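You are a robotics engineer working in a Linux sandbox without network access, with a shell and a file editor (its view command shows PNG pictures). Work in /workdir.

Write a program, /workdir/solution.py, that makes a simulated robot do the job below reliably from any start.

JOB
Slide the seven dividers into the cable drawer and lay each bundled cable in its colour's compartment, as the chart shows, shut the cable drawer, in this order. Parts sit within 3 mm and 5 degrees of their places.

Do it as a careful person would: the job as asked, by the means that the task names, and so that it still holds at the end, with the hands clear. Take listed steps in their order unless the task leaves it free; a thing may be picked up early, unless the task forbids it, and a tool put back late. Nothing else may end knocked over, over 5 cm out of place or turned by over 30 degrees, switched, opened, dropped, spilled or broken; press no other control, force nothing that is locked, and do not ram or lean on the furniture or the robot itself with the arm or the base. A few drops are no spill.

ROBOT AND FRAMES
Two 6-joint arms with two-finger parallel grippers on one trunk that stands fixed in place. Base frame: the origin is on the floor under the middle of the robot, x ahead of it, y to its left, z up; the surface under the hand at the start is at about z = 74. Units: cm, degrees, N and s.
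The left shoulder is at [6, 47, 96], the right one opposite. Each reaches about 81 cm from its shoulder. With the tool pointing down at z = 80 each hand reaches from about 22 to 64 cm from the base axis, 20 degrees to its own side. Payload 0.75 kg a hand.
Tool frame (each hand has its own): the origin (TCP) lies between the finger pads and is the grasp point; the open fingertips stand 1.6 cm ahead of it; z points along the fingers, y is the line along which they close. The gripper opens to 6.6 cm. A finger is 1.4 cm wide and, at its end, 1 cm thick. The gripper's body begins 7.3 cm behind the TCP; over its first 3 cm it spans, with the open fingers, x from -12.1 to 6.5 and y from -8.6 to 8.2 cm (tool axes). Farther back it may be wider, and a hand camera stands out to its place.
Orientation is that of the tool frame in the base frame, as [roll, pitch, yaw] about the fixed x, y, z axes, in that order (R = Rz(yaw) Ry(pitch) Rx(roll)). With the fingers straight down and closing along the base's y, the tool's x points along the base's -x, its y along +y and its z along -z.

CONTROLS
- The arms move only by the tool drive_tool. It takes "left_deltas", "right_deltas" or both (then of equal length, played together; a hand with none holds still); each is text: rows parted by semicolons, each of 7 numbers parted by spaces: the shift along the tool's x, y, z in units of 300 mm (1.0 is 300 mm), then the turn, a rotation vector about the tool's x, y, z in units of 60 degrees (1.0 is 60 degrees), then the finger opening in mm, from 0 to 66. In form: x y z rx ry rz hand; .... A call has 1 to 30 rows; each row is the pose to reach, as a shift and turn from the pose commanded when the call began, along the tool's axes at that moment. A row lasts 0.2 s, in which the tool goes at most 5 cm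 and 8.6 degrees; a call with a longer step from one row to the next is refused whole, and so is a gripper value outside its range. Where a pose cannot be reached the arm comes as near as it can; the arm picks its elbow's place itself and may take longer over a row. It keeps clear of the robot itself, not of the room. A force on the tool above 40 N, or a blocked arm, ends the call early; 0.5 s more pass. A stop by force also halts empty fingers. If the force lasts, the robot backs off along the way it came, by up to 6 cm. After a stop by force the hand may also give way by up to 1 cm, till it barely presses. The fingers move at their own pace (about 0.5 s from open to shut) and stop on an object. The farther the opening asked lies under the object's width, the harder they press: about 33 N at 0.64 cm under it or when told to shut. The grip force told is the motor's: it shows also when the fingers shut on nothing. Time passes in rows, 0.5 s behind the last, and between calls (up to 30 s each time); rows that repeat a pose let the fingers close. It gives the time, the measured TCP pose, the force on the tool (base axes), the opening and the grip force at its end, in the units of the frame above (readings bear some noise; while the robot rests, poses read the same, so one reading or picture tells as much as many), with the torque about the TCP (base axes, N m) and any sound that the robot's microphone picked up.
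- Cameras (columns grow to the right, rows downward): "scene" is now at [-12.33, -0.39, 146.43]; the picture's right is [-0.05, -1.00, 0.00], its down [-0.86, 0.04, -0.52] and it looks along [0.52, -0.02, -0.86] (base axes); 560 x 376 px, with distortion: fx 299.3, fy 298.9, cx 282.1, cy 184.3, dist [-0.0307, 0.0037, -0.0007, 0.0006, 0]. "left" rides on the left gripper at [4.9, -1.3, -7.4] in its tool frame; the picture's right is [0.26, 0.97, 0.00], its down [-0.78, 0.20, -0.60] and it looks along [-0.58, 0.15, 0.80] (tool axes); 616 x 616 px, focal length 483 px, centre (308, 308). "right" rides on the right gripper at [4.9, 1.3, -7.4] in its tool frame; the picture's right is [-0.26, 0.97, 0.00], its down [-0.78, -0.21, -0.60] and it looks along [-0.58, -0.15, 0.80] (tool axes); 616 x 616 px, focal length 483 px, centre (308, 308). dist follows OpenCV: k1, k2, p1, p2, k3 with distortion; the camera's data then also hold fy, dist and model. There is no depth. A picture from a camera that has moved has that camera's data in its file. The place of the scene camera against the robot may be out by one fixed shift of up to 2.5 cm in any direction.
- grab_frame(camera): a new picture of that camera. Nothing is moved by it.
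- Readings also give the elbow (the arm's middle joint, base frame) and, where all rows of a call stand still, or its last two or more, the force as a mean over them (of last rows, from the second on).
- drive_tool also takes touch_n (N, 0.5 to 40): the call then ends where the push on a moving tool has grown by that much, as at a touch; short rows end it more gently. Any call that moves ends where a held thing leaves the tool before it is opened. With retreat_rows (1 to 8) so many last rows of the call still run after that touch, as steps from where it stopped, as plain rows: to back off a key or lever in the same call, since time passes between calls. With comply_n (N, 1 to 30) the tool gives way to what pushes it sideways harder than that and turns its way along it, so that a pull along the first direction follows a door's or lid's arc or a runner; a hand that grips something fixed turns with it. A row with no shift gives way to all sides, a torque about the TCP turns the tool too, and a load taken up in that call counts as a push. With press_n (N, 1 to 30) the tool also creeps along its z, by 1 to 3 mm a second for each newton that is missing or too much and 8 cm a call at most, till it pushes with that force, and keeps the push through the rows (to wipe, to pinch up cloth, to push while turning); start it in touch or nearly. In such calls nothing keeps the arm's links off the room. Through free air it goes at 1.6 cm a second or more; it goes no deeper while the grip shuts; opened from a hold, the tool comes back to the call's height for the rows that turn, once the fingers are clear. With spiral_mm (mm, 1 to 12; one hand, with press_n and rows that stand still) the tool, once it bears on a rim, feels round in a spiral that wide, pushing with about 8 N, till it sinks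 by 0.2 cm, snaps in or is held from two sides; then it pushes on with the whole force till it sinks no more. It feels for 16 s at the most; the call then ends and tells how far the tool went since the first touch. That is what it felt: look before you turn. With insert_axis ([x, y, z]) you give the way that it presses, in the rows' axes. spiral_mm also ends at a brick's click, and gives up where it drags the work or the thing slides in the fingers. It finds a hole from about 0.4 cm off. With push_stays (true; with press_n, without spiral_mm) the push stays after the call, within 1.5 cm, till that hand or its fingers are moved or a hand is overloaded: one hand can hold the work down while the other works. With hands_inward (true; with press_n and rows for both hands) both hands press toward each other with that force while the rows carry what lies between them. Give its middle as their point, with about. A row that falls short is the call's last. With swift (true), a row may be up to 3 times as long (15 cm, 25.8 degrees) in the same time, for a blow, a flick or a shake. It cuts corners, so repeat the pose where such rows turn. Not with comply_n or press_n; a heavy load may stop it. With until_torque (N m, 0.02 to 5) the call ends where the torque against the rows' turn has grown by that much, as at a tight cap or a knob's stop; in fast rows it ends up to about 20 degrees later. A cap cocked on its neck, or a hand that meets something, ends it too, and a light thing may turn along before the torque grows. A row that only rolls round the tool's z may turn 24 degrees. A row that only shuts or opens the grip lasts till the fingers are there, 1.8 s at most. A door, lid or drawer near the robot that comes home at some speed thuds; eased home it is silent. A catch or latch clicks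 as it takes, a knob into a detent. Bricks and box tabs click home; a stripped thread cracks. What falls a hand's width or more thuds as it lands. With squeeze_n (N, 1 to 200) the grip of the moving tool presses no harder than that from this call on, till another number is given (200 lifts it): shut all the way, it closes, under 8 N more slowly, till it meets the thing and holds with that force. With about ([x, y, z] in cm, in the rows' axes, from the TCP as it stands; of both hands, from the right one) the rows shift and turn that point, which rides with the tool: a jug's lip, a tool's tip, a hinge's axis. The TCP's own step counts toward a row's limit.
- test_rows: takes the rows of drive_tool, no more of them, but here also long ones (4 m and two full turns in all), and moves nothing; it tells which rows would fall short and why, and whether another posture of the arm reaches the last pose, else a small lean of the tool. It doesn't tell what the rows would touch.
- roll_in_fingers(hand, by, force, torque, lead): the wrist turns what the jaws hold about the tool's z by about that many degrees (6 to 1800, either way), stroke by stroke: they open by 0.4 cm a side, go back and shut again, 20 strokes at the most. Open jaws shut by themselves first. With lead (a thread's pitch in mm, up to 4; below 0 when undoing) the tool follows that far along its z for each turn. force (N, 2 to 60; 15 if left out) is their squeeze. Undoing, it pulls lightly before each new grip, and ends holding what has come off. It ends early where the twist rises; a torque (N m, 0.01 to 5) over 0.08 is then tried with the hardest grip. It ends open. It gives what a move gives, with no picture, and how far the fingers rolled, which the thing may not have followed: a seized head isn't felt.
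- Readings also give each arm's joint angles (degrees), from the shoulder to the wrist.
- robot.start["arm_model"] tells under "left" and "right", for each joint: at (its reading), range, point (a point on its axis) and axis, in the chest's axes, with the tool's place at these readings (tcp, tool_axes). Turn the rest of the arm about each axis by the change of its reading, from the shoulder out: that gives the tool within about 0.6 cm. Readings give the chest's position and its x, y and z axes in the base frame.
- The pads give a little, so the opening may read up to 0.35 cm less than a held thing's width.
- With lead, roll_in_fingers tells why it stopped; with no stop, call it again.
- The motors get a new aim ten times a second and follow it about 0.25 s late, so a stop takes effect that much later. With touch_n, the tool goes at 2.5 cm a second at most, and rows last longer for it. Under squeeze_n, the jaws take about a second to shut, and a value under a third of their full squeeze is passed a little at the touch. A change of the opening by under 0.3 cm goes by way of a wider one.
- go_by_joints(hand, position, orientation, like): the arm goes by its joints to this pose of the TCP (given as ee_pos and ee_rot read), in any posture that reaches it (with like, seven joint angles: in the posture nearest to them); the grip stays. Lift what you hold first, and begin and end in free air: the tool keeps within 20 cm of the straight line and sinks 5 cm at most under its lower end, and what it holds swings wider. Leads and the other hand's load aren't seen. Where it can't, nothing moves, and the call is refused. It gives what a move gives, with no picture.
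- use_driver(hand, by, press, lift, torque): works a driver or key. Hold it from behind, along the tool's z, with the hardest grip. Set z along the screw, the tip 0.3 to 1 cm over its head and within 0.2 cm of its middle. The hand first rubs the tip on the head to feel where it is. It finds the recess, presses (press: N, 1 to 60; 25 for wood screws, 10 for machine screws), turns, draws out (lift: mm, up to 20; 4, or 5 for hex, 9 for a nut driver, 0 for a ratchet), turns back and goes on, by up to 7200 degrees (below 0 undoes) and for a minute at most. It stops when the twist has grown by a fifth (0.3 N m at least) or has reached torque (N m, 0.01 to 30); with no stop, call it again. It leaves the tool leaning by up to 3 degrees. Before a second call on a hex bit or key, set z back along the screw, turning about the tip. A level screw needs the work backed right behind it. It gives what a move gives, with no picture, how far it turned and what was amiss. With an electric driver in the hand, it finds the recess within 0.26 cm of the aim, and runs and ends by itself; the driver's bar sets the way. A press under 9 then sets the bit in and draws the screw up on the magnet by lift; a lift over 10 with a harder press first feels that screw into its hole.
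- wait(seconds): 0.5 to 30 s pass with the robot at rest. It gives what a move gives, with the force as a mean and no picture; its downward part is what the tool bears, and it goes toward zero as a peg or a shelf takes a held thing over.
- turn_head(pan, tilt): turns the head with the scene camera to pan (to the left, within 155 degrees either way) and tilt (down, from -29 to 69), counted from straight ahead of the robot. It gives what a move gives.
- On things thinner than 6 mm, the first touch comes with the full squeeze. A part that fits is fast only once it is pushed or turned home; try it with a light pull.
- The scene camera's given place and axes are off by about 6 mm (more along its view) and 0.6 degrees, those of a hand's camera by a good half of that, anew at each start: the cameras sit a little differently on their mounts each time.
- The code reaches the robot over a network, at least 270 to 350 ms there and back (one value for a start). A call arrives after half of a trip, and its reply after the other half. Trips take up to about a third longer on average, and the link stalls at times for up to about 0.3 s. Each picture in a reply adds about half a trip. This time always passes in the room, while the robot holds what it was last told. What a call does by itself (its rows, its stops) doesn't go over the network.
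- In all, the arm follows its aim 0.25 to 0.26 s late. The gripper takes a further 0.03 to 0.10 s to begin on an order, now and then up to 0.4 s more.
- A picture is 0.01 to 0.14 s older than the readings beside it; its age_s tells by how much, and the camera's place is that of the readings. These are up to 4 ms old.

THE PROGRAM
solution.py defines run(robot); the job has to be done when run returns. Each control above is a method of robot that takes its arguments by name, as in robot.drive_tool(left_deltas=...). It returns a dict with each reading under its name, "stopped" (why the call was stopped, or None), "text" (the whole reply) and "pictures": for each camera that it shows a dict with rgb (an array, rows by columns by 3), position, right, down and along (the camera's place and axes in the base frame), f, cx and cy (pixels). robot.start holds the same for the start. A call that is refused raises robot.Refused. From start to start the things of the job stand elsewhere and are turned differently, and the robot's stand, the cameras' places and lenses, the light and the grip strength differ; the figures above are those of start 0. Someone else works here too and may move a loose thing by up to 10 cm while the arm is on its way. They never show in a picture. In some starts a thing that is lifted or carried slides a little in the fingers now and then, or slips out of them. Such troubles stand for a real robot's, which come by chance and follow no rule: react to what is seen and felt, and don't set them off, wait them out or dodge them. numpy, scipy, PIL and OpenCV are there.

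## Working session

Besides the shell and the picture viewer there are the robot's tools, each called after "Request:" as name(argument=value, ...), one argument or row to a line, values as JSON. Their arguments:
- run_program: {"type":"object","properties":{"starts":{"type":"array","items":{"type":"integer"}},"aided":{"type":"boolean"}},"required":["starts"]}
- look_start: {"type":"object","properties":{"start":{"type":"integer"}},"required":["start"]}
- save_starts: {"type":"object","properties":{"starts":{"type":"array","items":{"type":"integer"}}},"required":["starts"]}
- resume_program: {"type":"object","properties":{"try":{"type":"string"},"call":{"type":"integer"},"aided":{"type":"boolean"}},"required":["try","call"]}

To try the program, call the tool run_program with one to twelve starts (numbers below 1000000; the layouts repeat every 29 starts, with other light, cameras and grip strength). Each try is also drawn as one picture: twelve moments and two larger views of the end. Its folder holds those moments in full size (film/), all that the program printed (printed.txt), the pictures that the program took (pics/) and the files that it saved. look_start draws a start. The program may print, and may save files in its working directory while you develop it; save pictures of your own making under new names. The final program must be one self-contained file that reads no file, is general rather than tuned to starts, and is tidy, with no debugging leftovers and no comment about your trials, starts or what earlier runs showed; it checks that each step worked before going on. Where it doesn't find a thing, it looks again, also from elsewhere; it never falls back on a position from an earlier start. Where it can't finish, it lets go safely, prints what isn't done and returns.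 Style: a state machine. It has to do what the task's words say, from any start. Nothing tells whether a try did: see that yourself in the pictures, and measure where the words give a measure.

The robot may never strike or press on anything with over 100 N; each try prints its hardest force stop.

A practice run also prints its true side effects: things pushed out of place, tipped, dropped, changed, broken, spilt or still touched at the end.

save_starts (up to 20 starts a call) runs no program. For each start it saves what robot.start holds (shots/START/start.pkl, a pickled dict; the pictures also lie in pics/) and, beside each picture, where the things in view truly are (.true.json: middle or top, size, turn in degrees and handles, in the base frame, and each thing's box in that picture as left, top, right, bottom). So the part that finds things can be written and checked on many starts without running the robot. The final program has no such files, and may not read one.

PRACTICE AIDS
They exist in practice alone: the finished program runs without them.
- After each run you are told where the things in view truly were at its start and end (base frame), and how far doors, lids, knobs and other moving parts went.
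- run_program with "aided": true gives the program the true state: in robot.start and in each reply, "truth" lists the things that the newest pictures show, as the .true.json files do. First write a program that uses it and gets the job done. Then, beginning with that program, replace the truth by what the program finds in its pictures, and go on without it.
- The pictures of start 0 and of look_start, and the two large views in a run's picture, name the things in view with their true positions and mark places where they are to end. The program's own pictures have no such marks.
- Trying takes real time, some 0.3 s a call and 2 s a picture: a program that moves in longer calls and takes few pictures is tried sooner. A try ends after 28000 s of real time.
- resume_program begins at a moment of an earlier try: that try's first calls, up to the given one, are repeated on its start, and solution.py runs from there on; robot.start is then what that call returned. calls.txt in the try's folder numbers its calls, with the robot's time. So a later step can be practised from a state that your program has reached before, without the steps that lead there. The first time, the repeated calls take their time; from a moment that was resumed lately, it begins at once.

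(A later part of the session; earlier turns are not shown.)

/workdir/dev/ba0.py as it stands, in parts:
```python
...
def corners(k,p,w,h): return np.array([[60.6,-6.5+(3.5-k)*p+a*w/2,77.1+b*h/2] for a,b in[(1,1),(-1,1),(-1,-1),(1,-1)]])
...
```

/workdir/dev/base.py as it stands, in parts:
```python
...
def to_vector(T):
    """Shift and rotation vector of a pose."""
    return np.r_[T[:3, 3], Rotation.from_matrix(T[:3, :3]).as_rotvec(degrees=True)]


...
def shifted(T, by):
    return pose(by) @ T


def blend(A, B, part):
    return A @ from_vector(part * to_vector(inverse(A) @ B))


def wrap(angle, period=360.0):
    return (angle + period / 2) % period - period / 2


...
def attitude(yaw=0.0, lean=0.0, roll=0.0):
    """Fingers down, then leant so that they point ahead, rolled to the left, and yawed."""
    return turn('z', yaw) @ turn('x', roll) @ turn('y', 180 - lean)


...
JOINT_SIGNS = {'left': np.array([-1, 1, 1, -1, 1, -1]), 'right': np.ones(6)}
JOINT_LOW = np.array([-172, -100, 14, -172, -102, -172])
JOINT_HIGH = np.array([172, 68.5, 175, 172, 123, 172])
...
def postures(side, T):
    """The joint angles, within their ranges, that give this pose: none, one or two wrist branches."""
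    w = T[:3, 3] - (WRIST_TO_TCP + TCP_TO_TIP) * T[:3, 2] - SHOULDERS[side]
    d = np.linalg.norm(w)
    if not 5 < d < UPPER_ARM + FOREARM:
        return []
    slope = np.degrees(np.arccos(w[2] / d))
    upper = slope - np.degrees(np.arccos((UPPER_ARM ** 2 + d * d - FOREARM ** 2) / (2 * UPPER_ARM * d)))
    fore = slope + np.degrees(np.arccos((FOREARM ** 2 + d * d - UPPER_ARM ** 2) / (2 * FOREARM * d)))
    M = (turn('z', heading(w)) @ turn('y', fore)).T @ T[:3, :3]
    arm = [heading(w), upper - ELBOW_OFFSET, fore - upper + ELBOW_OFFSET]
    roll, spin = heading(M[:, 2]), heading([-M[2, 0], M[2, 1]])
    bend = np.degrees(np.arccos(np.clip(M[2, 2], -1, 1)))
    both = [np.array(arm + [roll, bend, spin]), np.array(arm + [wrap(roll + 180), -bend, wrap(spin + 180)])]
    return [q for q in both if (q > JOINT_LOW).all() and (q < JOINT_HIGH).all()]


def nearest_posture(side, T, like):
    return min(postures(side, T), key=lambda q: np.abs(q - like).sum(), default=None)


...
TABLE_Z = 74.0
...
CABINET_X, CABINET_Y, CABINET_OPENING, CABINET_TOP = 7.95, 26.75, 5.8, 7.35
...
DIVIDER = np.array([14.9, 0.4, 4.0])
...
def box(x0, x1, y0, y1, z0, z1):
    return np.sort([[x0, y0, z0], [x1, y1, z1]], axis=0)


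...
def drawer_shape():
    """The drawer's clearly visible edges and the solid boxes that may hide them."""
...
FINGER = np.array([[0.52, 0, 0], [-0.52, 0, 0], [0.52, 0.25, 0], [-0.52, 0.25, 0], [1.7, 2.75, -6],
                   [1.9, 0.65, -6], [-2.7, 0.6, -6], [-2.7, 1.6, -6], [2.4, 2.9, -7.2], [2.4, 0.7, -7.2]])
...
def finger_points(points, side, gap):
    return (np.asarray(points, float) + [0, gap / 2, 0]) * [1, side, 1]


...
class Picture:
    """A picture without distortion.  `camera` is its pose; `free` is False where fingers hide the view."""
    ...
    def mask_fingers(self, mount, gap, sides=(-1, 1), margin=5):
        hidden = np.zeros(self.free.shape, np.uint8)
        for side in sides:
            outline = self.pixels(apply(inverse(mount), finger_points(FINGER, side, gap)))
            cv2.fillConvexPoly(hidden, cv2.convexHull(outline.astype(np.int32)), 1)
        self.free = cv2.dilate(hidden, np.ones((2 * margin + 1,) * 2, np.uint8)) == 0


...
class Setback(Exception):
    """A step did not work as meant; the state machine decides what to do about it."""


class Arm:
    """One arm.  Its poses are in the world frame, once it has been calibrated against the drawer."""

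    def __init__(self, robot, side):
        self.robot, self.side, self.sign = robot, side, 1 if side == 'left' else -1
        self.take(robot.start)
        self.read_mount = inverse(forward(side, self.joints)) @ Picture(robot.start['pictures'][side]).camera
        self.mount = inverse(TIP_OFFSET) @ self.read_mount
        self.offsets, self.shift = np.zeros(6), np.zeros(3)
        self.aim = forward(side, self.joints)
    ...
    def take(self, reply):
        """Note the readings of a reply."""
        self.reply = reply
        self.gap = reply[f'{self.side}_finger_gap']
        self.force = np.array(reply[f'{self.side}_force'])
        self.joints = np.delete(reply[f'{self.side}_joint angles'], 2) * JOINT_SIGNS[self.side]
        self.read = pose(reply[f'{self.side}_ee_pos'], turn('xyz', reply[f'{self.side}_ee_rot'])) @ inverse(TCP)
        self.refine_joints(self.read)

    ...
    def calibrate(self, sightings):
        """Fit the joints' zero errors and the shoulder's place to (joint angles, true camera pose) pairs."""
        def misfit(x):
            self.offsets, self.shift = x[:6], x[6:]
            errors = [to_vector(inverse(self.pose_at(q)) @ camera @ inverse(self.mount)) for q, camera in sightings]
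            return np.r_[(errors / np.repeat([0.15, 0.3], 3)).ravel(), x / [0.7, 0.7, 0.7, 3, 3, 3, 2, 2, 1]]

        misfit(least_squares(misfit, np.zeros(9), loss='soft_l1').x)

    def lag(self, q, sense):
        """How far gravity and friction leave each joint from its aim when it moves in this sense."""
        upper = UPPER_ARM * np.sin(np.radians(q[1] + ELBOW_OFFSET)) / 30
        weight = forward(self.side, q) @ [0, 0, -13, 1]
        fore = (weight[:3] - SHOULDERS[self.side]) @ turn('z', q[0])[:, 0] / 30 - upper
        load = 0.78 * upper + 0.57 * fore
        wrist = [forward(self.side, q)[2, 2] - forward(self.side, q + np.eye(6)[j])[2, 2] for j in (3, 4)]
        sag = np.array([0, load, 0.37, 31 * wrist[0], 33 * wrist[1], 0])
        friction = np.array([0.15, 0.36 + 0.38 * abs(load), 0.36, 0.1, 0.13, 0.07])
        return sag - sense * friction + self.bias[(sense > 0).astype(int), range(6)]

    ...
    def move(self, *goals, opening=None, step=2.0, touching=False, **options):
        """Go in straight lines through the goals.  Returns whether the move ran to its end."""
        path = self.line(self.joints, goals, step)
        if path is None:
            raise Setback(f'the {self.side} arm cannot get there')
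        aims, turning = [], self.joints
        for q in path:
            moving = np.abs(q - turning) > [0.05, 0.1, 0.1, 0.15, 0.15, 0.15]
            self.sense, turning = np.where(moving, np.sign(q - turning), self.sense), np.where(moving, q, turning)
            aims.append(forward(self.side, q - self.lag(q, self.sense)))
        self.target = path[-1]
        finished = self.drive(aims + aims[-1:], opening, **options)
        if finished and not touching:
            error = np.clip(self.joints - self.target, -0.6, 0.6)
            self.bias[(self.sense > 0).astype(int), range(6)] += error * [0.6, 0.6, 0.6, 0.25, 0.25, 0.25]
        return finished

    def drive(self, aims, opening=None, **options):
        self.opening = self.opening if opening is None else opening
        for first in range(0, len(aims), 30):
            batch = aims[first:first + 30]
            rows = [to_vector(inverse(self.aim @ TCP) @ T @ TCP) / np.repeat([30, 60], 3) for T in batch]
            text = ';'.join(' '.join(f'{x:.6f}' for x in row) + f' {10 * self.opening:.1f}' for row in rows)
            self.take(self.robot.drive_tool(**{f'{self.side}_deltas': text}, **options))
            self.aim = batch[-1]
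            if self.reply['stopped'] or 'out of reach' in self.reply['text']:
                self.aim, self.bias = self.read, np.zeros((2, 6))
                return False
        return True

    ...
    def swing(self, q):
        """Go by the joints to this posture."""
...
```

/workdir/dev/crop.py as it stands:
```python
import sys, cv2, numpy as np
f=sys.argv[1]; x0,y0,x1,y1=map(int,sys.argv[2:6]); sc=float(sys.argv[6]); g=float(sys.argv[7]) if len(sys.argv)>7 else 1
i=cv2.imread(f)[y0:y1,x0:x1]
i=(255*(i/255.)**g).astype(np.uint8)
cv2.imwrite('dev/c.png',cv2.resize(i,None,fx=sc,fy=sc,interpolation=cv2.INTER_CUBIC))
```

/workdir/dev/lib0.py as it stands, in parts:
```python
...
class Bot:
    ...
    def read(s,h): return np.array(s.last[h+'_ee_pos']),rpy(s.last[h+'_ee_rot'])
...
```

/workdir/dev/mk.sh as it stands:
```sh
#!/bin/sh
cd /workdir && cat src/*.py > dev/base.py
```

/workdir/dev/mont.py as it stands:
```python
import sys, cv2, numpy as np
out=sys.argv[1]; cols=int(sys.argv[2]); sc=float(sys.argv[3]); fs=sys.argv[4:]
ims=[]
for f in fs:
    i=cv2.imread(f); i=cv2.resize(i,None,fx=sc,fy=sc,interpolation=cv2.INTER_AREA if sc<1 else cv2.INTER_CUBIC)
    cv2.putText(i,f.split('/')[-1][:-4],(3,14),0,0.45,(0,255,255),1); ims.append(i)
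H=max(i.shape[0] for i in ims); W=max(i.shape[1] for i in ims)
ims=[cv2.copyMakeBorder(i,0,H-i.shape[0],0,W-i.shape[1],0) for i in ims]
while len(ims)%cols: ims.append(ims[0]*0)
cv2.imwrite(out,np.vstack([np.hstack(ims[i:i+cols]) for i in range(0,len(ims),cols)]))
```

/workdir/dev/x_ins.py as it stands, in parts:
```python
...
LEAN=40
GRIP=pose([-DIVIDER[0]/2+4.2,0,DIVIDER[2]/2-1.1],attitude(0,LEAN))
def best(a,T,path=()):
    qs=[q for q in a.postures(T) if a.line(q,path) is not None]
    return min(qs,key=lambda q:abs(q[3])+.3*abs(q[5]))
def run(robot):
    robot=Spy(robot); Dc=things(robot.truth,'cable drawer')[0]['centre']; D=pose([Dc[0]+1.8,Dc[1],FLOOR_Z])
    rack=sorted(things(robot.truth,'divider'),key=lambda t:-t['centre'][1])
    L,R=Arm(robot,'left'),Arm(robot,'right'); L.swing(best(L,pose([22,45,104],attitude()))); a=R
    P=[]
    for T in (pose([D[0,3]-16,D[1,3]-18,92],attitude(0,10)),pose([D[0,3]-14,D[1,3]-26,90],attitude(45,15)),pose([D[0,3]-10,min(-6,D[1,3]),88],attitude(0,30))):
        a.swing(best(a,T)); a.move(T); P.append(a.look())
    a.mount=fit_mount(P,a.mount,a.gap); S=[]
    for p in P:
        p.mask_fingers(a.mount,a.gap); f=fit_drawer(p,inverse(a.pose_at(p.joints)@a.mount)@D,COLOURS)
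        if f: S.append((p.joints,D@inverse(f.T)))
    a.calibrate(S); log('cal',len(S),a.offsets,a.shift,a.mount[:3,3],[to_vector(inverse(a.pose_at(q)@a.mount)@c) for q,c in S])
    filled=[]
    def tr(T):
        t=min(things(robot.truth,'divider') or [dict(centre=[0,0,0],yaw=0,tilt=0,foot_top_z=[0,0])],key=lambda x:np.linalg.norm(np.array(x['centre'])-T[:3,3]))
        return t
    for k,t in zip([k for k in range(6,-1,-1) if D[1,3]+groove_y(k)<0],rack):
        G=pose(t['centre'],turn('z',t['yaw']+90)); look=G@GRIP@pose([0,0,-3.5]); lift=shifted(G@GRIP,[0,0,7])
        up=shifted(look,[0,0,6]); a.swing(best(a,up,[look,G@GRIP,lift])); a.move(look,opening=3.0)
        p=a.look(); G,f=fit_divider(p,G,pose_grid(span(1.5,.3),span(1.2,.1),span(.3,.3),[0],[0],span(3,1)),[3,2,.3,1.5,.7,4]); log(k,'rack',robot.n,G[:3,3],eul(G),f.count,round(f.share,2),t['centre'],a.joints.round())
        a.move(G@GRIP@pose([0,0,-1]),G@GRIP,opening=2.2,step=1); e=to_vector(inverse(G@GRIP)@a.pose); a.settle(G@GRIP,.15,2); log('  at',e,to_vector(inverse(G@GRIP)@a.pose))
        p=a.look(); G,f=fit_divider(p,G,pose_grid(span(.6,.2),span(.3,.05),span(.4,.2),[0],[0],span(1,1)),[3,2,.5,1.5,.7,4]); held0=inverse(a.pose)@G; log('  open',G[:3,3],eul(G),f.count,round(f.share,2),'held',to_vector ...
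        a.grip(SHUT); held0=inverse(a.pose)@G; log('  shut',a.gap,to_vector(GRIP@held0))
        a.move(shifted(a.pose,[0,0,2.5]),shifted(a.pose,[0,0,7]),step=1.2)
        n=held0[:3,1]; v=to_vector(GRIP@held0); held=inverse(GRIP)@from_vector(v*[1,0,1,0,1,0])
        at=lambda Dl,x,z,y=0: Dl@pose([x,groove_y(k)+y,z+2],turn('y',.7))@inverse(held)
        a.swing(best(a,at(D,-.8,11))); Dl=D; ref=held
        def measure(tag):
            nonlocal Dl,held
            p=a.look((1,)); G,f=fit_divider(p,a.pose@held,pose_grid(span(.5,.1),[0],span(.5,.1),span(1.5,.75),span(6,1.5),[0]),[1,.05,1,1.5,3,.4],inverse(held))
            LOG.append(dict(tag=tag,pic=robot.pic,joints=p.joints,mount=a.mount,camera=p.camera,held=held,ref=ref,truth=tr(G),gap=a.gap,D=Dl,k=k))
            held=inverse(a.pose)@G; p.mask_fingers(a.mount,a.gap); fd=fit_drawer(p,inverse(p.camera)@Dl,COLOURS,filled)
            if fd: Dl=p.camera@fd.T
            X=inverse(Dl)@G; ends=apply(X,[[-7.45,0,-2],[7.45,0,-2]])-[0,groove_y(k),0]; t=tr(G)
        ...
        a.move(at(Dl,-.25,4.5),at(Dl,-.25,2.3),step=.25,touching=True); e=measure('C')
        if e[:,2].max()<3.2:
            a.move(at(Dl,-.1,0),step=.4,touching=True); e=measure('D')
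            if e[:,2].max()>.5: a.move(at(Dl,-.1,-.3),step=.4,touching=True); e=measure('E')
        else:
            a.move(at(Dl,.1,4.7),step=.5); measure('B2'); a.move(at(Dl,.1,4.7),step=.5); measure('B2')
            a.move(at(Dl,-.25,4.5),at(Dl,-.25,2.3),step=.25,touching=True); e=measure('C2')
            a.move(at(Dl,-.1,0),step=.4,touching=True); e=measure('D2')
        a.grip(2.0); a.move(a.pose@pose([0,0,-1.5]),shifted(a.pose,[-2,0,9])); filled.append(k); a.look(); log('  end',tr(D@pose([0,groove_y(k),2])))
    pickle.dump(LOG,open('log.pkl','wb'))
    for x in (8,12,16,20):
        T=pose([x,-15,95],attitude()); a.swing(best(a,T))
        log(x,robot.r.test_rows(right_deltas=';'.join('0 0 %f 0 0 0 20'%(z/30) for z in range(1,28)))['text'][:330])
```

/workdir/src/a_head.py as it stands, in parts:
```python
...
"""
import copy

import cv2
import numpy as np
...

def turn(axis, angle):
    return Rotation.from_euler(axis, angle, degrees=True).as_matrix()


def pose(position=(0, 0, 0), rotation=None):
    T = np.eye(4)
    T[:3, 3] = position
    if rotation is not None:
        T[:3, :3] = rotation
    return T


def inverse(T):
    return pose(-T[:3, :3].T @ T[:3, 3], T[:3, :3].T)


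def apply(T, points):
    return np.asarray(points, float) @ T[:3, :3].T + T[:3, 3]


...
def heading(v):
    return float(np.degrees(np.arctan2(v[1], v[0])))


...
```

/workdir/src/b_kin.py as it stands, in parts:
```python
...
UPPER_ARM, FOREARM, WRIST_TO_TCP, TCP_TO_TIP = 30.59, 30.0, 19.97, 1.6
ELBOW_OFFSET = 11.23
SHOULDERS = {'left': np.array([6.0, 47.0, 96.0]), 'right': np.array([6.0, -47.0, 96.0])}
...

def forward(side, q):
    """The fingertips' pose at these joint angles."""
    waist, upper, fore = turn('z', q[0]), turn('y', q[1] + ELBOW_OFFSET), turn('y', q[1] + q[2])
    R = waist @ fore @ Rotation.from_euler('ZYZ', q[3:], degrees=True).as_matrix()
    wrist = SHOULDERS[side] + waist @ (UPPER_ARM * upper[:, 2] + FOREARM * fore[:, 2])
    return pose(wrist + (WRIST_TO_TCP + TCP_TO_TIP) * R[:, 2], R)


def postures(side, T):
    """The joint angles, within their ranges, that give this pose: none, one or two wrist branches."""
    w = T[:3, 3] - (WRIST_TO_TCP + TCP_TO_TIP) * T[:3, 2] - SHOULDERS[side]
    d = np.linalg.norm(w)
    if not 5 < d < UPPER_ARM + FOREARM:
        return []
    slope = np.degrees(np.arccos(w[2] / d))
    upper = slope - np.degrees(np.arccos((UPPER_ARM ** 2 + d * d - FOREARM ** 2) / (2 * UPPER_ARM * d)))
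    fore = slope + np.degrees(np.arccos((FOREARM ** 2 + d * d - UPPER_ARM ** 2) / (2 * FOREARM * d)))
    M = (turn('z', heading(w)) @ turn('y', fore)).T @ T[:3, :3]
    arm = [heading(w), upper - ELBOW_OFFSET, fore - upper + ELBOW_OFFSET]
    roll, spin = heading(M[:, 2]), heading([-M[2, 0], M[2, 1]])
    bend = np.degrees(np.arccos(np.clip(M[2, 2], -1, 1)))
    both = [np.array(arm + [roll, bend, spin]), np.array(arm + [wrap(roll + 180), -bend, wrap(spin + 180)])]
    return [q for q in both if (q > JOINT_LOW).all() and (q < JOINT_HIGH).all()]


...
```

```bash
cd /workdir; P=runs/007_start0/pics; python dev/mont.py dev/m.png 4 0.6 $P/005_right.png $P/010_right.png $P/015_right.png $P/019_right.png $P/024_right.png $P/029_right.png $P/033_right.png $P/038_right.png $P/043_right.png $P/046_right.png $P/100_right.png $P/118_left.png; ls runs/008_start29/pics
```

```text
000_left.json
000_left.png
000_right.json
000_right.png
000_scene.json
000_scene.png
005_scene.json
005_scene.png
```

View /workdir/dev/m.png

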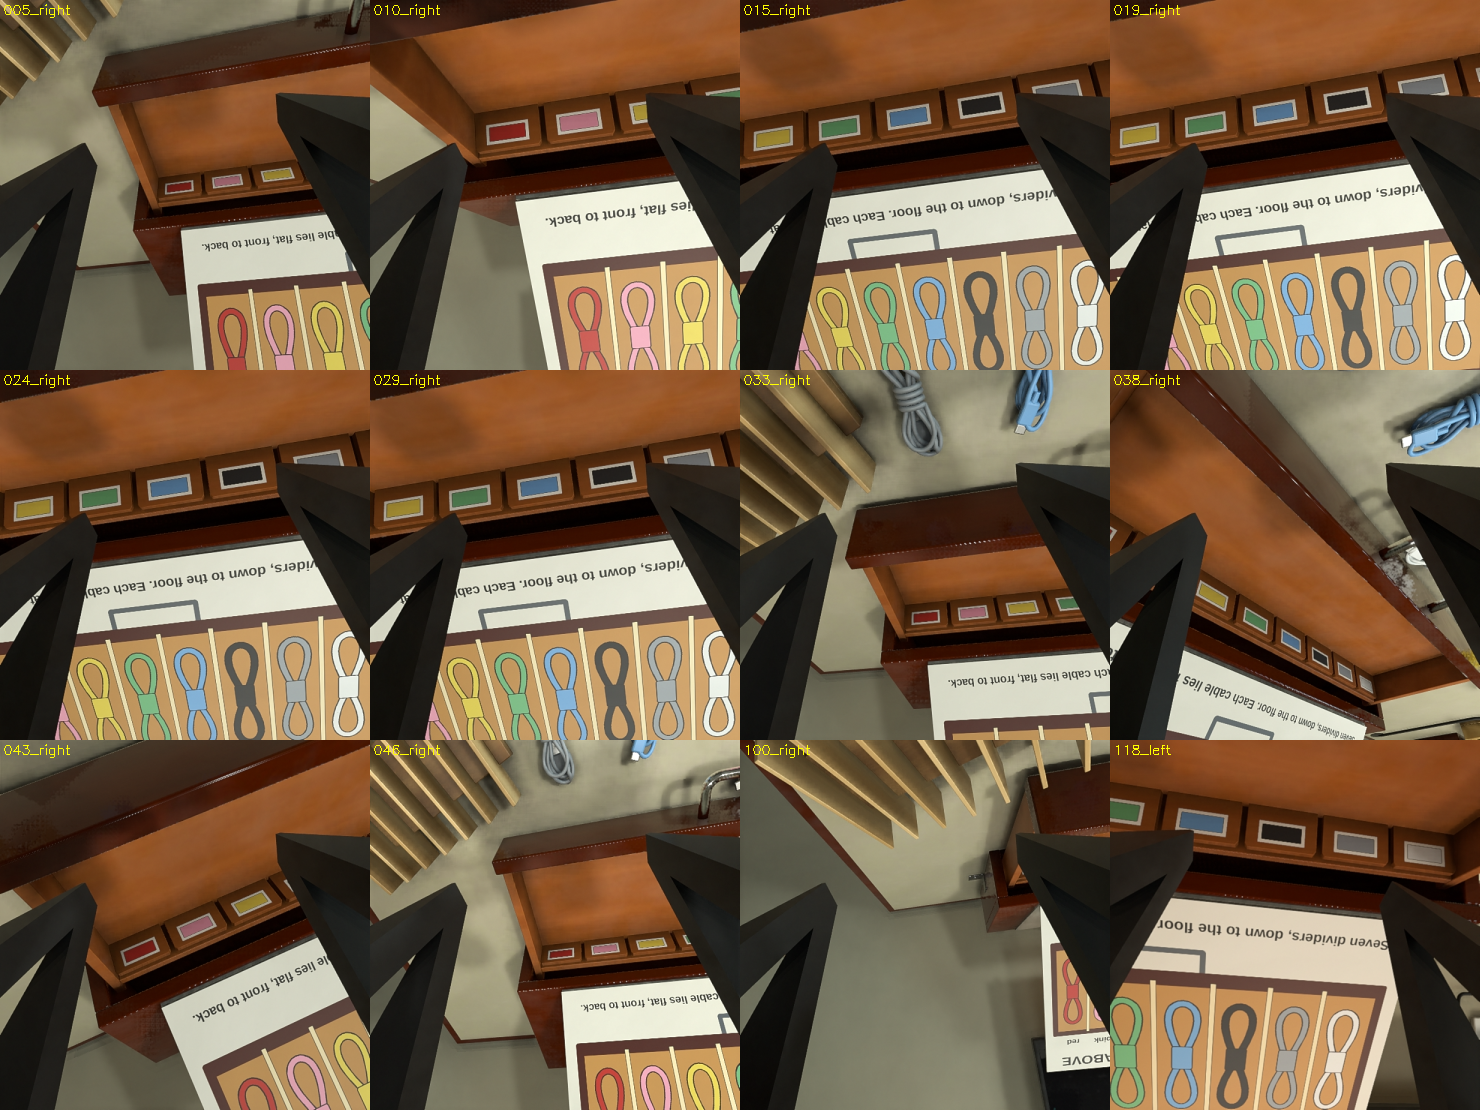

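```bash
cd /workdir; python - <<'EOF'
import re
s=open('src/a_head.py').read()
s=s.replace('''def turn(axis, angle):
    return Rotation.from_euler(axis, angle, degrees=True).as_matrix()
''','''def turn(axis, angle):
    c, s = math.cos(math.radians(angle)), math.sin(math.radians(angle))
    return np.array({'x': [[1, 0, 0], [0, c, -s], [0, s, c]],
                     'y': [[c, 0, s], [0, 1, 0], [-s, 0, c]],
                     'z': [[c, -s, 0], [s, c, 0], [0, 0, 1]]}[axis])
''').replace('import copy\n','import copy\nimport math\n')
s=s.replace("return float(np.degrees(np.arctan2(v[1], v[0])))","return math.degrees(math.atan2(v[1], v[0]))")
open('src/a_head.py','w').write(s)
s=open('src/b_kin.py').read()
a=s.index('def forward'); b=s.index('def postures')
s=s[:a]+'''def elbow_and_wrist(side, q):
    waist = turn('z', q[0])
    elbow = SHOULDERS[side] + UPPER_ARM * waist @ turn('y', q[1] + ELBOW_OFFSET)[:, 2]
    return elbow, elbow + FOREARM * waist @ turn('y', q[1] + q[2])[:, 2]


def forward(side, q):
    """The fingertips' pose at these joint angles."""
    R = turn('z', q[0]) @ turn('y', q[1] + q[2]) @ turn('z', q[3]) @ turn('y', q[4]) @ turn('z', q[5])
    return pose(elbow_and_wrist(side, q)[1] + (WRIST_TO_TCP + TCP_TO_TIP) * R[:, 2], R)


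'''+s[b:]
open('src/b_kin.py','w').write(s)
EOF
cat > src/c_z_room.py <<'EOF'
# ------------------------------------------------------------------ keeping clear

HAND_BODY = [box(-3.5, 3.5, -8.6, 8.6, -13, -8.9), box(3, 6.5, -3.5, 3.5, -13, -8.9),
             box(-12.1, -3, -3.5, 3.5, -16, -9.5), box(-3.5, 3.5, -3.5, 3.5, -24, -13)]
LINK_RADIUS = 4.0


def box_points(solid, spacing):
    """Points along the edges of a box."""
    axes = [np.linspace(low, high, 2 + int((high - low) / spacing)) for low, high in solid.T]
    points = np.stack(np.meshgrid(*axes), -1).reshape(-1, 3)
    return points[((points == solid[0]) | (points == solid[1])).sum(1) >= 2]


def hand_points(gap):
    ridges = np.array([[FINGER[a], FINGER[b]] for a, b in ((0, 5), (1, 6), (2, 4), (3, 7))])
    finger = np.concatenate([ridges[:, 0] + part * (ridges[:, 1] - ridges[:, 0]) for part in np.arange(0, 1.5, 0.125)])
    return np.concatenate([finger_points(finger, side, gap) for side in (-1, 1)] + [BODY_POINTS])


BODY_POINTS = np.concatenate([box_points(solid, 2.5) for solid in HAND_BODY])


class Room:
    """What the arms keep clear of: named groups of boxes."""

    def __init__(self):
        self.groups = {}
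        self.put('table', np.eye(4), [box(-100, 200, -200, 200, 0, TABLE_Z)])
        self.put('stand', np.eye(4), [box(-40, 17, -70, 70, 0, 83)] +
                 [box(-2, 13, y - 7, y + 7, 0, z + 2) for _, y, z in SHOULDERS.values()])

    def put(self, name, T, boxes):
        self.groups[name] = [(inverse(T @ pose(solid.mean(0))), (solid[1] - solid[0]) / 2) for solid in boxes]

    def remove(self, name):
        self.groups.pop(name, None)

    def clearance(self, points, ignore=()):
        """The least distance from the points (last but one axis) to anything; negative inside it."""
        least = np.full(points.shape[:-2], 20.0)
        low, high = points.reshape(-1, 3).min(0), points.reshape(-1, 3).max(0)
        for frame, half in (solid for name, group in self.groups.items() if name not in ignore for solid in group):
            if (np.abs(apply(frame, (low + high) / 2)) - half - np.abs(frame[:3, :3]) @ (high - low) / 2).max() < 8:
                beyond = np.abs(apply(frame, points)) - half
                distance = np.sqrt(np.square(np.maximum(beyond, 0)).sum(-1)) + np.minimum(beyond.max(-1), 0)
                least = np.minimum(least, distance.min(-1))
        return least


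EOF
ls src; P=runs/008_start29/pics; python dev/crop.py $P/005_scene.png 0 0 560 300 2.5 1
```

```text
a_head.py
b_kin.py
c_shapes.py
c_z_room.py
d_vision.py
e_drawer.py
f_divider.py
g_arm.py
```

View /workdir/dev/c.png

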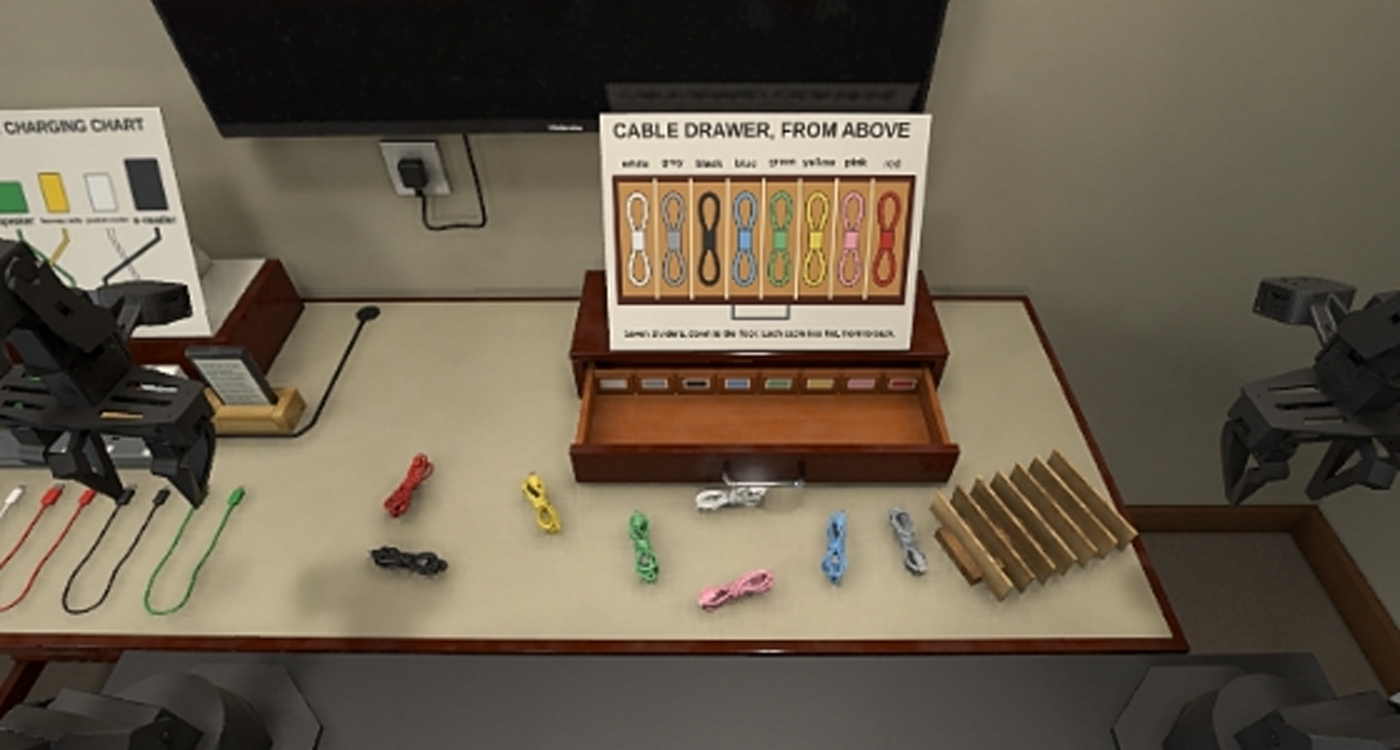

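```bash
cd /workdir; cat > src/g_arm.py <<'EOF'
# ------------------------------------------------------------------ the arms

OPEN, SHUT = 6.6, 0.0
TCP = pose([0, 0, -TCP_TO_TIP])
TIP_OFFSET = pose([0.4, 0, -0.1])
NOTHING = np.zeros((0, 3))


class Setback(Exception):
    """A step did not work as meant; the state machine decides what to do about it."""


class Arm:
    """One arm.  Its poses are in the world frame, once it has been calibrated against the drawer."""

    def __init__(self, robot, side, room):
        self.robot, self.side, self.room, self.sign = robot, side, room, 1 if side == 'left' else -1
        self.take(robot.start)
        self.read_mount = inverse(forward(side, self.joints)) @ Picture(robot.start['pictures'][side]).camera
        self.mount = inverse(TIP_OFFSET) @ self.read_mount
        self.offsets, self.shift = np.zeros(6), np.zeros(3)
        self.aim = forward(side, self.joints)
        self.sense, self.bias = np.zeros(6), np.zeros((2, 6))
        self.opening, self.load = OPEN, NOTHING
        self.random = np.random.default_rng(0)

    def take(self, reply):
        """Note the readings of a reply."""
        self.gap = reply[f'{self.side}_finger_gap']
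        self.force = np.array(reply[f'{self.side}_force'])
        self.joints = np.delete(reply[f'{self.side}_joint angles'], 2) * JOINT_SIGNS[self.side]
        rotation = Rotation.from_euler('xyz', reply[f'{self.side}_ee_rot'], degrees=True).as_matrix()
        self.read = pose(reply[f'{self.side}_ee_pos'], rotation) @ inverse(TCP)
        self.refine_joints(self.read)

    def refine_joints(self, read):
        finer = nearest_posture(self.side, read, self.joints)
        if finer is not None and np.abs(finer - self.joints).max() < 2:
            self.joints = finer

    def pose_at(self, q):
        return shifted(forward(self.side, q + self.offsets), self.shift) @ TIP_OFFSET

    @property
    def pose(self):
        return self.pose_at(self.joints)

    def postures(self, T):
        found = postures(self.side, shifted(T @ inverse(TIP_OFFSET), -self.shift))
        return [q - self.offsets for q in found if in_range(q - self.offsets)]

    def look(self, fingers=(-1, 1)):
        picture = Picture(self.robot.grab_frame(camera=self.side)['pictures'][self.side])
        self.refine_joints(picture.camera @ inverse(self.read_mount))
        picture.joints, picture.camera = self.joints, self.pose @ self.mount
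        picture.mask_fingers(self.mount, self.gap, fingers)
        return picture

    def calibrate(self, sightings):
        """Fit the joints' zero errors and the shoulder's place to (joint angles, true camera pose) pairs."""
        def misfit(x):
            self.offsets, self.shift = x[:6], x[6:]
            errors = [to_vector(inverse(self.pose_at(q)) @ camera @ inverse(self.mount)) for q, camera in sightings]
            return np.r_[(errors / np.repeat([0.15, 0.3], 3)).ravel(), x / [0.7, 0.7, 0.7, 3, 3, 3, 2, 2, 1]]

        misfit(least_squares(misfit, np.zeros(9), loss='soft_l1').x)

    # Planning

    def next_posture(self, T, q):
        """The posture next to q for this pose; with the wrist nearly straight, one that comes close to it."""
        exact = min(self.postures(T), key=lambda other: np.abs(other - q).sum(), default=None)
        if exact is not None and np.abs(exact - q).max() < 15:
            return exact
        if abs(q[4]) > 25:
            return None

        def misfit(other):
            return np.r_[to_vector(inverse(T) @ self.pose_at(other)) * np.repeat([10, 1], 3), 0.1 * (other - q)]

        near = least_squares(misfit, q, method='lm', xtol=1e-4).x
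        return near if in_range(near) and np.abs(misfit(near)[:6]).max() < 3 else None

    def line(self, start, goals, step=2.0):
        """Postures along straight lines through the goals, or None if the arm cannot follow them."""
        path, T = [start], self.pose_at(start)
        for goal in goals:
            v = to_vector(inverse(T) @ goal)
            count = int(np.ceil(max(np.linalg.norm(v[:3]) / step, np.linalg.norm(v[3:]) / 5, 0.1)))
            for k in range(1, count + 1):
                path.append(self.next_posture(blend(T, goal, k / count), path[-1]))
                if path[-1] is None:
                    return None
            T = goal
        return path[1:]

    def sweep(self, corners):
        """Postures along straight lines in joint space, near enough to each other to be rows of a call."""
        path = [corners[0]]
        for start, end in zip(corners, corners[1:]):
            count = 1 + int(np.abs(end - start).max() / 7)
            while True:
                leg = np.linspace(start, end, count + 1)
                poses = [forward(self.side, q) @ TCP for q in leg]
                steps = np.array([to_vector(inverse(A) @ B) for A, B in zip(poses, poses[1:])]).reshape(-1, 2, 3)
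                excess = (np.linalg.norm(steps, axis=2) / [3.6, 6.8]).max()
                if excess <= 1:
                    break
                count = 1 + int(count * excess)
            path += list(leg[1:])
        return path[1:]

    def clearance(self, path, gap=None, load=None, ignore=()):
        """For each posture, the room that is left around the arm, the hand and what it carries."""
        hand = np.concatenate([hand_points(self.gap if gap is None else gap), self.load if load is None else load])
        joints = np.array([elbow_and_wrist(self.side, q) for q in path])
        forearm = joints[:, :1] + np.linspace(0, 1, 8)[:, None] * (joints[:, 1:] - joints[:, :1])
        return np.minimum(self.room.clearance(np.array([apply(self.pose_at(q), hand) for q in path]), ignore),
                          self.room.clearance(forearm, ignore) - LINK_RADIUS)

    def raised(self, q, height):
        """The posture whose wrist stands higher by this much, with the wrist's joints as they are."""
        lifted = self.postures(shifted(self.pose_at(q), [0, 0, height]))
        return np.r_[lifted[0][:3], q[3:]] if lifted else q + [0, -height, 0, 0, 0, 0]

    def detours(self, start, goal):
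        yield []
        for height in (4, 8, 14):
            yield from ([self.raised((start + goal) / 2, height)], [self.raised(start, height), self.raised(goal, height)])
        for spread in np.linspace(0.3, 1.5, 120):
            middle = (start + goal) / 2 + [0, -8, 0, 0, 0, 0] + self.random.normal(0, [15, 15, 15, 25, 25, 25]) * spread
            yield [self.raised(start, 5), np.clip(middle, JOINT_LOW + 1, JOINT_HIGH - 1), self.raised(goal, 5)]

    def route(self, goal, margin=3.0):
        """A path to this posture that keeps the margin, apart from near its ends."""
        ends = self.clearance([self.joints, goal])
        for vias in self.detours(self.joints, goal):
            if all(map(in_range, vias)):
                path = self.sweep([self.joints, *vias, goal])
                count = np.arange(len(path))
                needed = np.minimum(margin, np.minimum(ends[0] + 0.3 * count, ends[1] + 0.3 * count[::-1]) - 0.3)
                if (self.clearance(path) > needed).all():
                    return path
        raise Setback(f'the {self.side} arm finds no free way')

    # Moving

    def lag(self, q, sense):
        """How far gravity and friction leave each joint from its aim when it moves in this sense."""
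        upper = UPPER_ARM * np.sin(np.radians(q[1] + ELBOW_OFFSET)) / 30
        weight = forward(self.side, q) @ [0, 0, -13, 1]
        fore = (weight[:3] - SHOULDERS[self.side]) @ turn('z', q[0])[:, 0] / 30 - upper
        load = 0.78 * upper + 0.57 * fore
        wrist = [forward(self.side, q)[2, 2] - forward(self.side, q + np.eye(6)[j])[2, 2] for j in (3, 4)]
        sag = np.array([0, load, 0.37, 31 * wrist[0], 33 * wrist[1], 0])
        friction = np.array([0.15, 0.36 + 0.38 * abs(load), 0.36, 0.1, 0.13, 0.07])
        return sag - sense * friction + self.bias[(sense > 0).astype(int), range(6)]

    def drive(self, aims, opening=None, **options):
        """Send the aims as rows.  Returns whether they ran to their end."""
        self.opening = self.opening if opening is None else opening
        aims = subdivided([self.aim] + aims)
        for first in range(0, len(aims), 30):
            batch = aims[first:first + 30]
            rows = [to_vector(inverse(self.aim @ TCP) @ T @ TCP) / np.repeat([30, 60], 3) for T in batch]
            text = ';'.join(' '.join(f'{x:.6f}' for x in row) + f' {10 * self.opening:.1f}' for row in rows)
            reply = self.robot.drive_tool(**{f'{self.side}_deltas': text}, **options)
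            self.take(reply)
            self.aim = batch[-1]
            if reply['stopped'] or 'out of reach' in reply['text']:
                self.aim, self.bias = self.read, np.zeros((2, 6))
                return False
        return True

    def follow(self, path, opening=None, touching=False, **options):
        """Drive through the postures, allowing for the joints' lag."""
        aims, turning = [], self.joints
        for q in path:
            moving = np.abs(q - turning) > [0.05, 0.1, 0.1, 0.15, 0.15, 0.15]
            self.sense, turning = np.where(moving, np.sign(q - turning), self.sense), np.where(moving, q, turning)
            aims.append(forward(self.side, q - self.lag(q, self.sense)))
        finished = self.drive(aims + aims[-1:], opening, **options)
        if finished and not touching:
            error = np.clip(self.joints - path[-1], -0.6, 0.6)
            self.bias[(self.sense > 0).astype(int), range(6)] += error * [0.6, 0.6, 0.6, 0.25, 0.25, 0.25]
        return finished

    def move(self, *goals, step=2.0, **options):
        """Go in straight lines through the goals.  Returns whether the move ran to its end."""
        path = self.line(self.joints, goals, step)
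        if path is None:
            raise Setback(f'the {self.side} arm cannot get there')
        return self.follow(path, **options)

    def settle(self, goal, within=0.2, tries=3):
        """Correct until the fingertips are within this distance of the goal."""
        for _ in range(tries):
            if np.linalg.norm(self.pose[:3, 3] - goal[:3, 3]) > within:
                self.move(goal)

    def travel(self, q, opening=None):
        """Go through free air to this posture."""
        for _ in range(3):
            self.bias = np.zeros((2, 6))
            if self.follow(self.route(q), opening, touching=True) and np.abs(self.joints - q).max() < 8:
                return
        raise Setback(f'the {self.side} arm was held up on its way')

    def grip(self, opening, **options):
        self.drive([self.aim] * 3, opening, **options)


def subdivided(poses):
    """The poses after the first, with more put in wherever a step is too long for one row."""
    rows = []
    for A, B in zip(poses, poses[1:]):
        step = to_vector(inverse(A @ TCP) @ B @ TCP)
        count = 1 + int(max(np.linalg.norm(step[:3]) / 4.8, np.linalg.norm(step[3:]) / 8.3))
        rows += [blend(A, B, k / count) for k in range(1, count + 1)]
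    return rows


EOF
python - <<'EOF'
s=open('/workdir/src/b_kin.py').read()
s=s.replace('''"""The joint angles, within their ranges, that give this pose: none, one or two wrist branches."""''','''"""The joint angles that give this pose, one set for each way of bending the wrist; none if it is too far."""''')
s=s.replace('''    both = [np.array(arm + [roll, bend, spin]), np.array(arm + [wrap(roll + 180), -bend, wrap(spin + 180)])]
    return [q for q in both if (q > JOINT_LOW).all() and (q < JOINT_HIGH).all()]
''','''    return [np.array(arm + [roll, bend, spin]), np.array(arm + [wrap(roll + 180), -bend, wrap(spin + 180)])]


def in_range(q):
    return (q > JOINT_LOW).all() and (q < JOINT_HIGH).all()
''')
open('/workdir/src/b_kin.py','w').write(s)
EOF
cat > dev/spy.py <<'EOF'
import pickle, time
np.set_printoptions(precision=2,suppress=True,linewidth=190)
OUT=open('log.txt','w'); LOG=[]
def log(*a): print(*a,file=OUT,flush=True)
class Spy:
    def __init__(s,r): s.r=r; s.start=r.start; s.Refused=r.Refused; s.truth=r.start.get('truth'); s.n=0; s.t=0
    def __getattr__(s,k):
        def f(**kw):
            o=getattr(s.r,k)(**kw); s.n+=1; s.t=o.get('time',s.t)
            if k=='grab_frame': s.truth=o.get('truth'); s.pic=o['pictures'][kw['camera']]
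            elif o.get('stopped') or 'reach' in o['text'] or 'ound' in o['text']: log('   !!',s.n,k,o['text'][o['text'].find('head pan'):][25:400].replace('\n',' '))
            return o
        return f
def things(t,name): return [x for x in (t if isinstance(t,list) else t['things']) if x['name']==name]
def eul(T): return Rotation.from_matrix(T[:3,:3]).as_euler('xyz',degrees=True)
EOF
python - <<'EOF'
s=open('/workdir/dev/x_ins.py').read()
s=s[s.index('LEAN=40'):]
s=s.replace("-DIVIDER[0]/2+4.2","-DIVIDER[0]/2+5.0")
s=s.replace("    L,R=Arm(robot,'left'),Arm(robot,'right'); L.swing(best(L,pose([22,45,104],attitude()))); a=R","""    room=Room(); room.put('drawer',D,drawer_shape()[1]+[box(CABINET_X+1,CABINET_X+18,-22,22,0,40)])
    L,R=Arm(robot,'left',room),Arm(robot,'right',room); L.travel(best(L,pose([22,45,104],attitude()))); a=R
    room.put('rack',pose(rack[3]['centre'],turn('z',rack[3]['yaw']+90)),[box(-7.5,7.5,-11,11,-3,2)])""")
s=s.replace("a.swing(","a.travel(")
s=s.replace("step=1.2)\n","step=1.2)\n        a.load=apply(held0,box_points(np.array([-DIVIDER/2,DIVIDER/2]),2))\n")
s=s.replace("filled.append(k);","filled.append(k); a.load=NOTHING;")
s=s[:s.index("    for x in (8,12")]
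open('/workdir/dev/x_ins.py','w').write(s)
EOF
sh dev/mk.sh; cat dev/base.py dev/spy.py dev/x_ins.py > solution.py; python -c "import ast;ast.parse(open('solution.py').read())"
```

```text
(no output)
```

Request:
run_program(
  starts=[0],
  aided=true,
)

```text
start 0: the program crashed; ended at 83 s after 42 calls; force stops 0; side effects: none; picture: runs/011_start0/film.png
truly, at the start (base frame, cm): divider middle [35.3, -31.3, 76.6], turned -68.0 degrees; divider middle [36.5, -34.1, 76.6], turned -68.0 degrees; divider middle [37.7, -37.0, 76.6], turned -68.0 degrees; divider middle [38.9, -39.9, 76.6], turned -68.0 degrees; divider middle [40.1, -42.7, 76.6], turned -68.0 degrees; divider middle [41.2, -45.6, 76.6], turned -68.0 degrees; divider middle [42.4, -48.4, 76.6], turned -68.0 degrees; bundled cable middle [43.8, -2.3, 75.1], turned 103.0 degrees; bundled cable middle [37.0, -24.3, 75.1], turned 7.0 degrees; bundled cable middle [33.8, 38.1, 75.1], turned -102.0 degrees; bundled cable middle [36.1, -15.2, 75.1], turned 168.0 degrees; bundled cable middle [36.0, 8.8, 75.1], turned -168.0 degrees; bundled cable middle [42.5, 22.7, 75.1], turned -152.0 degrees; bundled cable middle [29.9, -2.6, 75.1], turned -70.0 degrees; bundled cable middle [45.7, 41.1, 75.1], turned 167.0 degrees; cable drawer middle [53.4, -6.5, 77.1], slid to 17.0 (shut 0.0, open 17.0)
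truly, at the end (base frame, cm): divider middle [56.1, -24.4, 77.8], turned -90.0 degrees; divider middle [36.5, -34.1, 76.6], turned -68.0 degrees; divider middle [37.7, -37.0, 76.6], turned -68.0 degrees; divider middle [38.9, -39.8, 76.6], turned -68.0 degrees; divider middle [40.0, -42.7, 76.6], turned -68.0 degrees; divider middle [41.2, -45.6, 76.6], turned -68.0 degrees; divider middle [42.4, -48.4, 76.6], turned -68.0 degrees; bundled cable middle [43.8, -2.3, 75.1], turned 103.0 degrees; bundled cable middle [37.0, -24.3, 75.1], turned 7.0 degrees; bundled cable middle [33.8, 38.1, 75.1], turned -102.0 degrees; bundled cable middle [36.1, -15.2, 75.1], turned 168.0 degrees; bundled cable middle [36.0, 8.8, 75.1], turned -168.0 degrees; bundled cable middle [42.5, 22.7, 75.1], turned -152.0 degrees; bundled cable middle [29.9, -2.6, 75.1], turned -70.0 degrees; bundled cable middle [45.7, 41.1, 75.1], turned 167.0 degrees; cable drawer middle [54.2, -6.5, 77.1], slid to 16.13 (shut 0.0, open 17.0)
truly, parts that move: cable drawer slides from 0 (shut) to 170 (open) mm: 170 at the start, 161.3 to 170 on the way, 161.3 at the end
Traceback (most recent call last):
  File "solution.py", line 764, in run
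    up=shifted(look,[0,0,6]); a.travel(best(a,up,[look,G@GRIP,lift])); a.move(look,opening=3.0)
                              ~~~~~~~~^^^^^^^^^^^^^^^^^^^^^^^^^^^^^^^
  File "solution.py", line 708, in travel
    raise Setback(f'the {self.side} arm was held up on its way')
<run_path>.Setback: the right arm was held up on its way
```

```bash
cd /workdir; cat runs/011_start0/log.txt; ls runs/011_start0/pics | grep png; tail -12 runs/011_start0/calls.txt | cut -c1-200
```

```text
cal 3 [ 0.43  0.13 -0.06 -1.91 -1.22 -3.89] [-0.54  0.29 -0.25] [ 4.24  1.46 -9.06] [array([ 0.13,  0.01, -0.13, -0.04, -0.28,  0.04]), array([-0.02,  0.02,  0.06, -0.02,  0.14,  0.05]), array([-0.23, -0.06,  0.05, -0.19,  0.28,  0.01])]
6 rack 13 [ 35.17 -31.07  76.35] [-0.31 -0.19 22.37] 318 0.86 [35.3, -31.3, 76.6] [ 34.   1. 161.  26. -22.  -8.]
  at [-0.58 -0.02  0.06 -0.17 -0.85 -0.02] [-0.16 -0.02  0.   -0.12 -0.34  0.02]
  open [ 35.42 -31.07  76.25] [-0.71 -0.87 22.72] 374 0.91 held [ 0.13 -0.09 -0.13 -0.5  -0.37  0.31]
  shut 0.29 [ 0.17 -0.12 -0.15 -0.44 -0.54  0.25]
   hover 22 near [-8.01  0.29  8.32] far [6.89 0.16 8.16] rpy [ 0.14  0.64 -0.5 ] hd [-0.28  0.23  0.37] 156 193 D [-0.18  0.07 -0.08  0.2  -0.27  0.22] | [-0.5  0.1  8.3] 0.2 F [ 0.8 -0.6  4.2]
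   A 24 near [-7.1   0.05  6.44] far [7.8  0.07 6.33] rpy [0.4  0.44 0.08] hd [-0.27  0.23  0.36] 156 181 D [-0.16  0.11 -0.13  0.09 -0.1   0.07] | [0.4 0.  6.4] 0.2 F [-9.5 -4.7  3.4]
   A 26 near [-7.1  0.2  6.3] far [7.8  0.12 6.23] rpy [ 0.35  0.26 -0.32] hd [-0.27  0.23  0.33] 157 184 D [-0.2   0.09 -0.07  0.15 -0.16  0.17] | [0.4 0.1 6.3] 0.2 F [2.1 0.8 3.3]
   A 28 near [-7.18  0.13  6.5 ] far [7.72 0.18 6.42] rpy [0.18 0.31 0.2 ] hd [-0.27  0.23  0.31] 156 183 D [-0.17  0.08 -0.11  0.13 -0.12  0.09] | [0.3 0.1 6.5] 0.2 F [ 8.1  5.3 -6.8]
   B 30 near [-7.47 -0.01  4.66] far [7.43 0.01 4.52] rpy [0.11 0.55 0.09] hd [-0.28  0.24  0.27] 159 166 D [-0.16  0.1  -0.12  0.09  0.    0.1 ] | [ 0.1 -0.1  4.6] 0.3 F [1.2 2.1 3.8]
   C 32 near [-7.53  0.03  2.6 ] far [7.37 0.02 2.42] rpy [ 0.53  0.69 -0.05] hd [-0.23  0.2   0.38] 153 None D [-0.16  0.1  -0.12  0.09  0.    0.1 ] | [0.  0.  2.6] 0.3 F [5.1 1.2 4.4]
   D 34 near [-8.5   0.22  0.81] far [ 6.36 -0.28 -0.19] rpy [-0.98  3.85 -1.92] hd [-1.11  0.25  3.61] 55 None D [-0.16  0.1  -0.12  0.09  0.    0.1 ] | [0.  0.  0.3] 0.3 F [1.6 0.  4.7]
   E 36 near [-8.01  0.22  1.4 ] far [ 6.81  0.17 -0.18] rpy [ 1.74  6.09 -0.18] hd [-1.59  0.69  9.66] 52 None D [-0.16  0.1  -0.12  0.09  0.    0.1 ] | [0.9 0.  0.2] False F [-0.5  2.5  9.1]
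  end {'name': 'divider', 'centre': [56.1, -24.4, 77.8], 'size': [0.4, 14.9, 4.0], 'yaw': -90.0, 'tilt': 0, 'foot_top_z': [75.8, 79.8]}
000_left.png
000_right.png
000_scene.png
005_right.png
009_right.png
013_right.png
017_right.png
022_right.png
029_right.png
031_right.png
034_right.png
036_right.png
039_right.png
042_right.png
044_right.png
047_right.png
050_right.png
31 63.0 s drive_tool
32 63.3 s grab_frame
33 66.7 s drive_tool
34 67.1 s grab_frame
35 69.6 s drive_tool
36 70.0 s grab_frame
37 72.6 s drive_tool
38 74.7 s drive_tool
39 75.1 s grab_frame
40 79.3 s drive_tool
41 81.0 s drive_tool
42 82.7 s drive_tool
```

```bash
cd /workdir; P=runs/011_start0/pics; python dev/mont.py dev/m.png 3 0.8 $P/017_right.png $P/022_right.png $P/029_right.png $P/039_right.png $P/042_right.png $P/044_right.png
```

```text
(no output)
```

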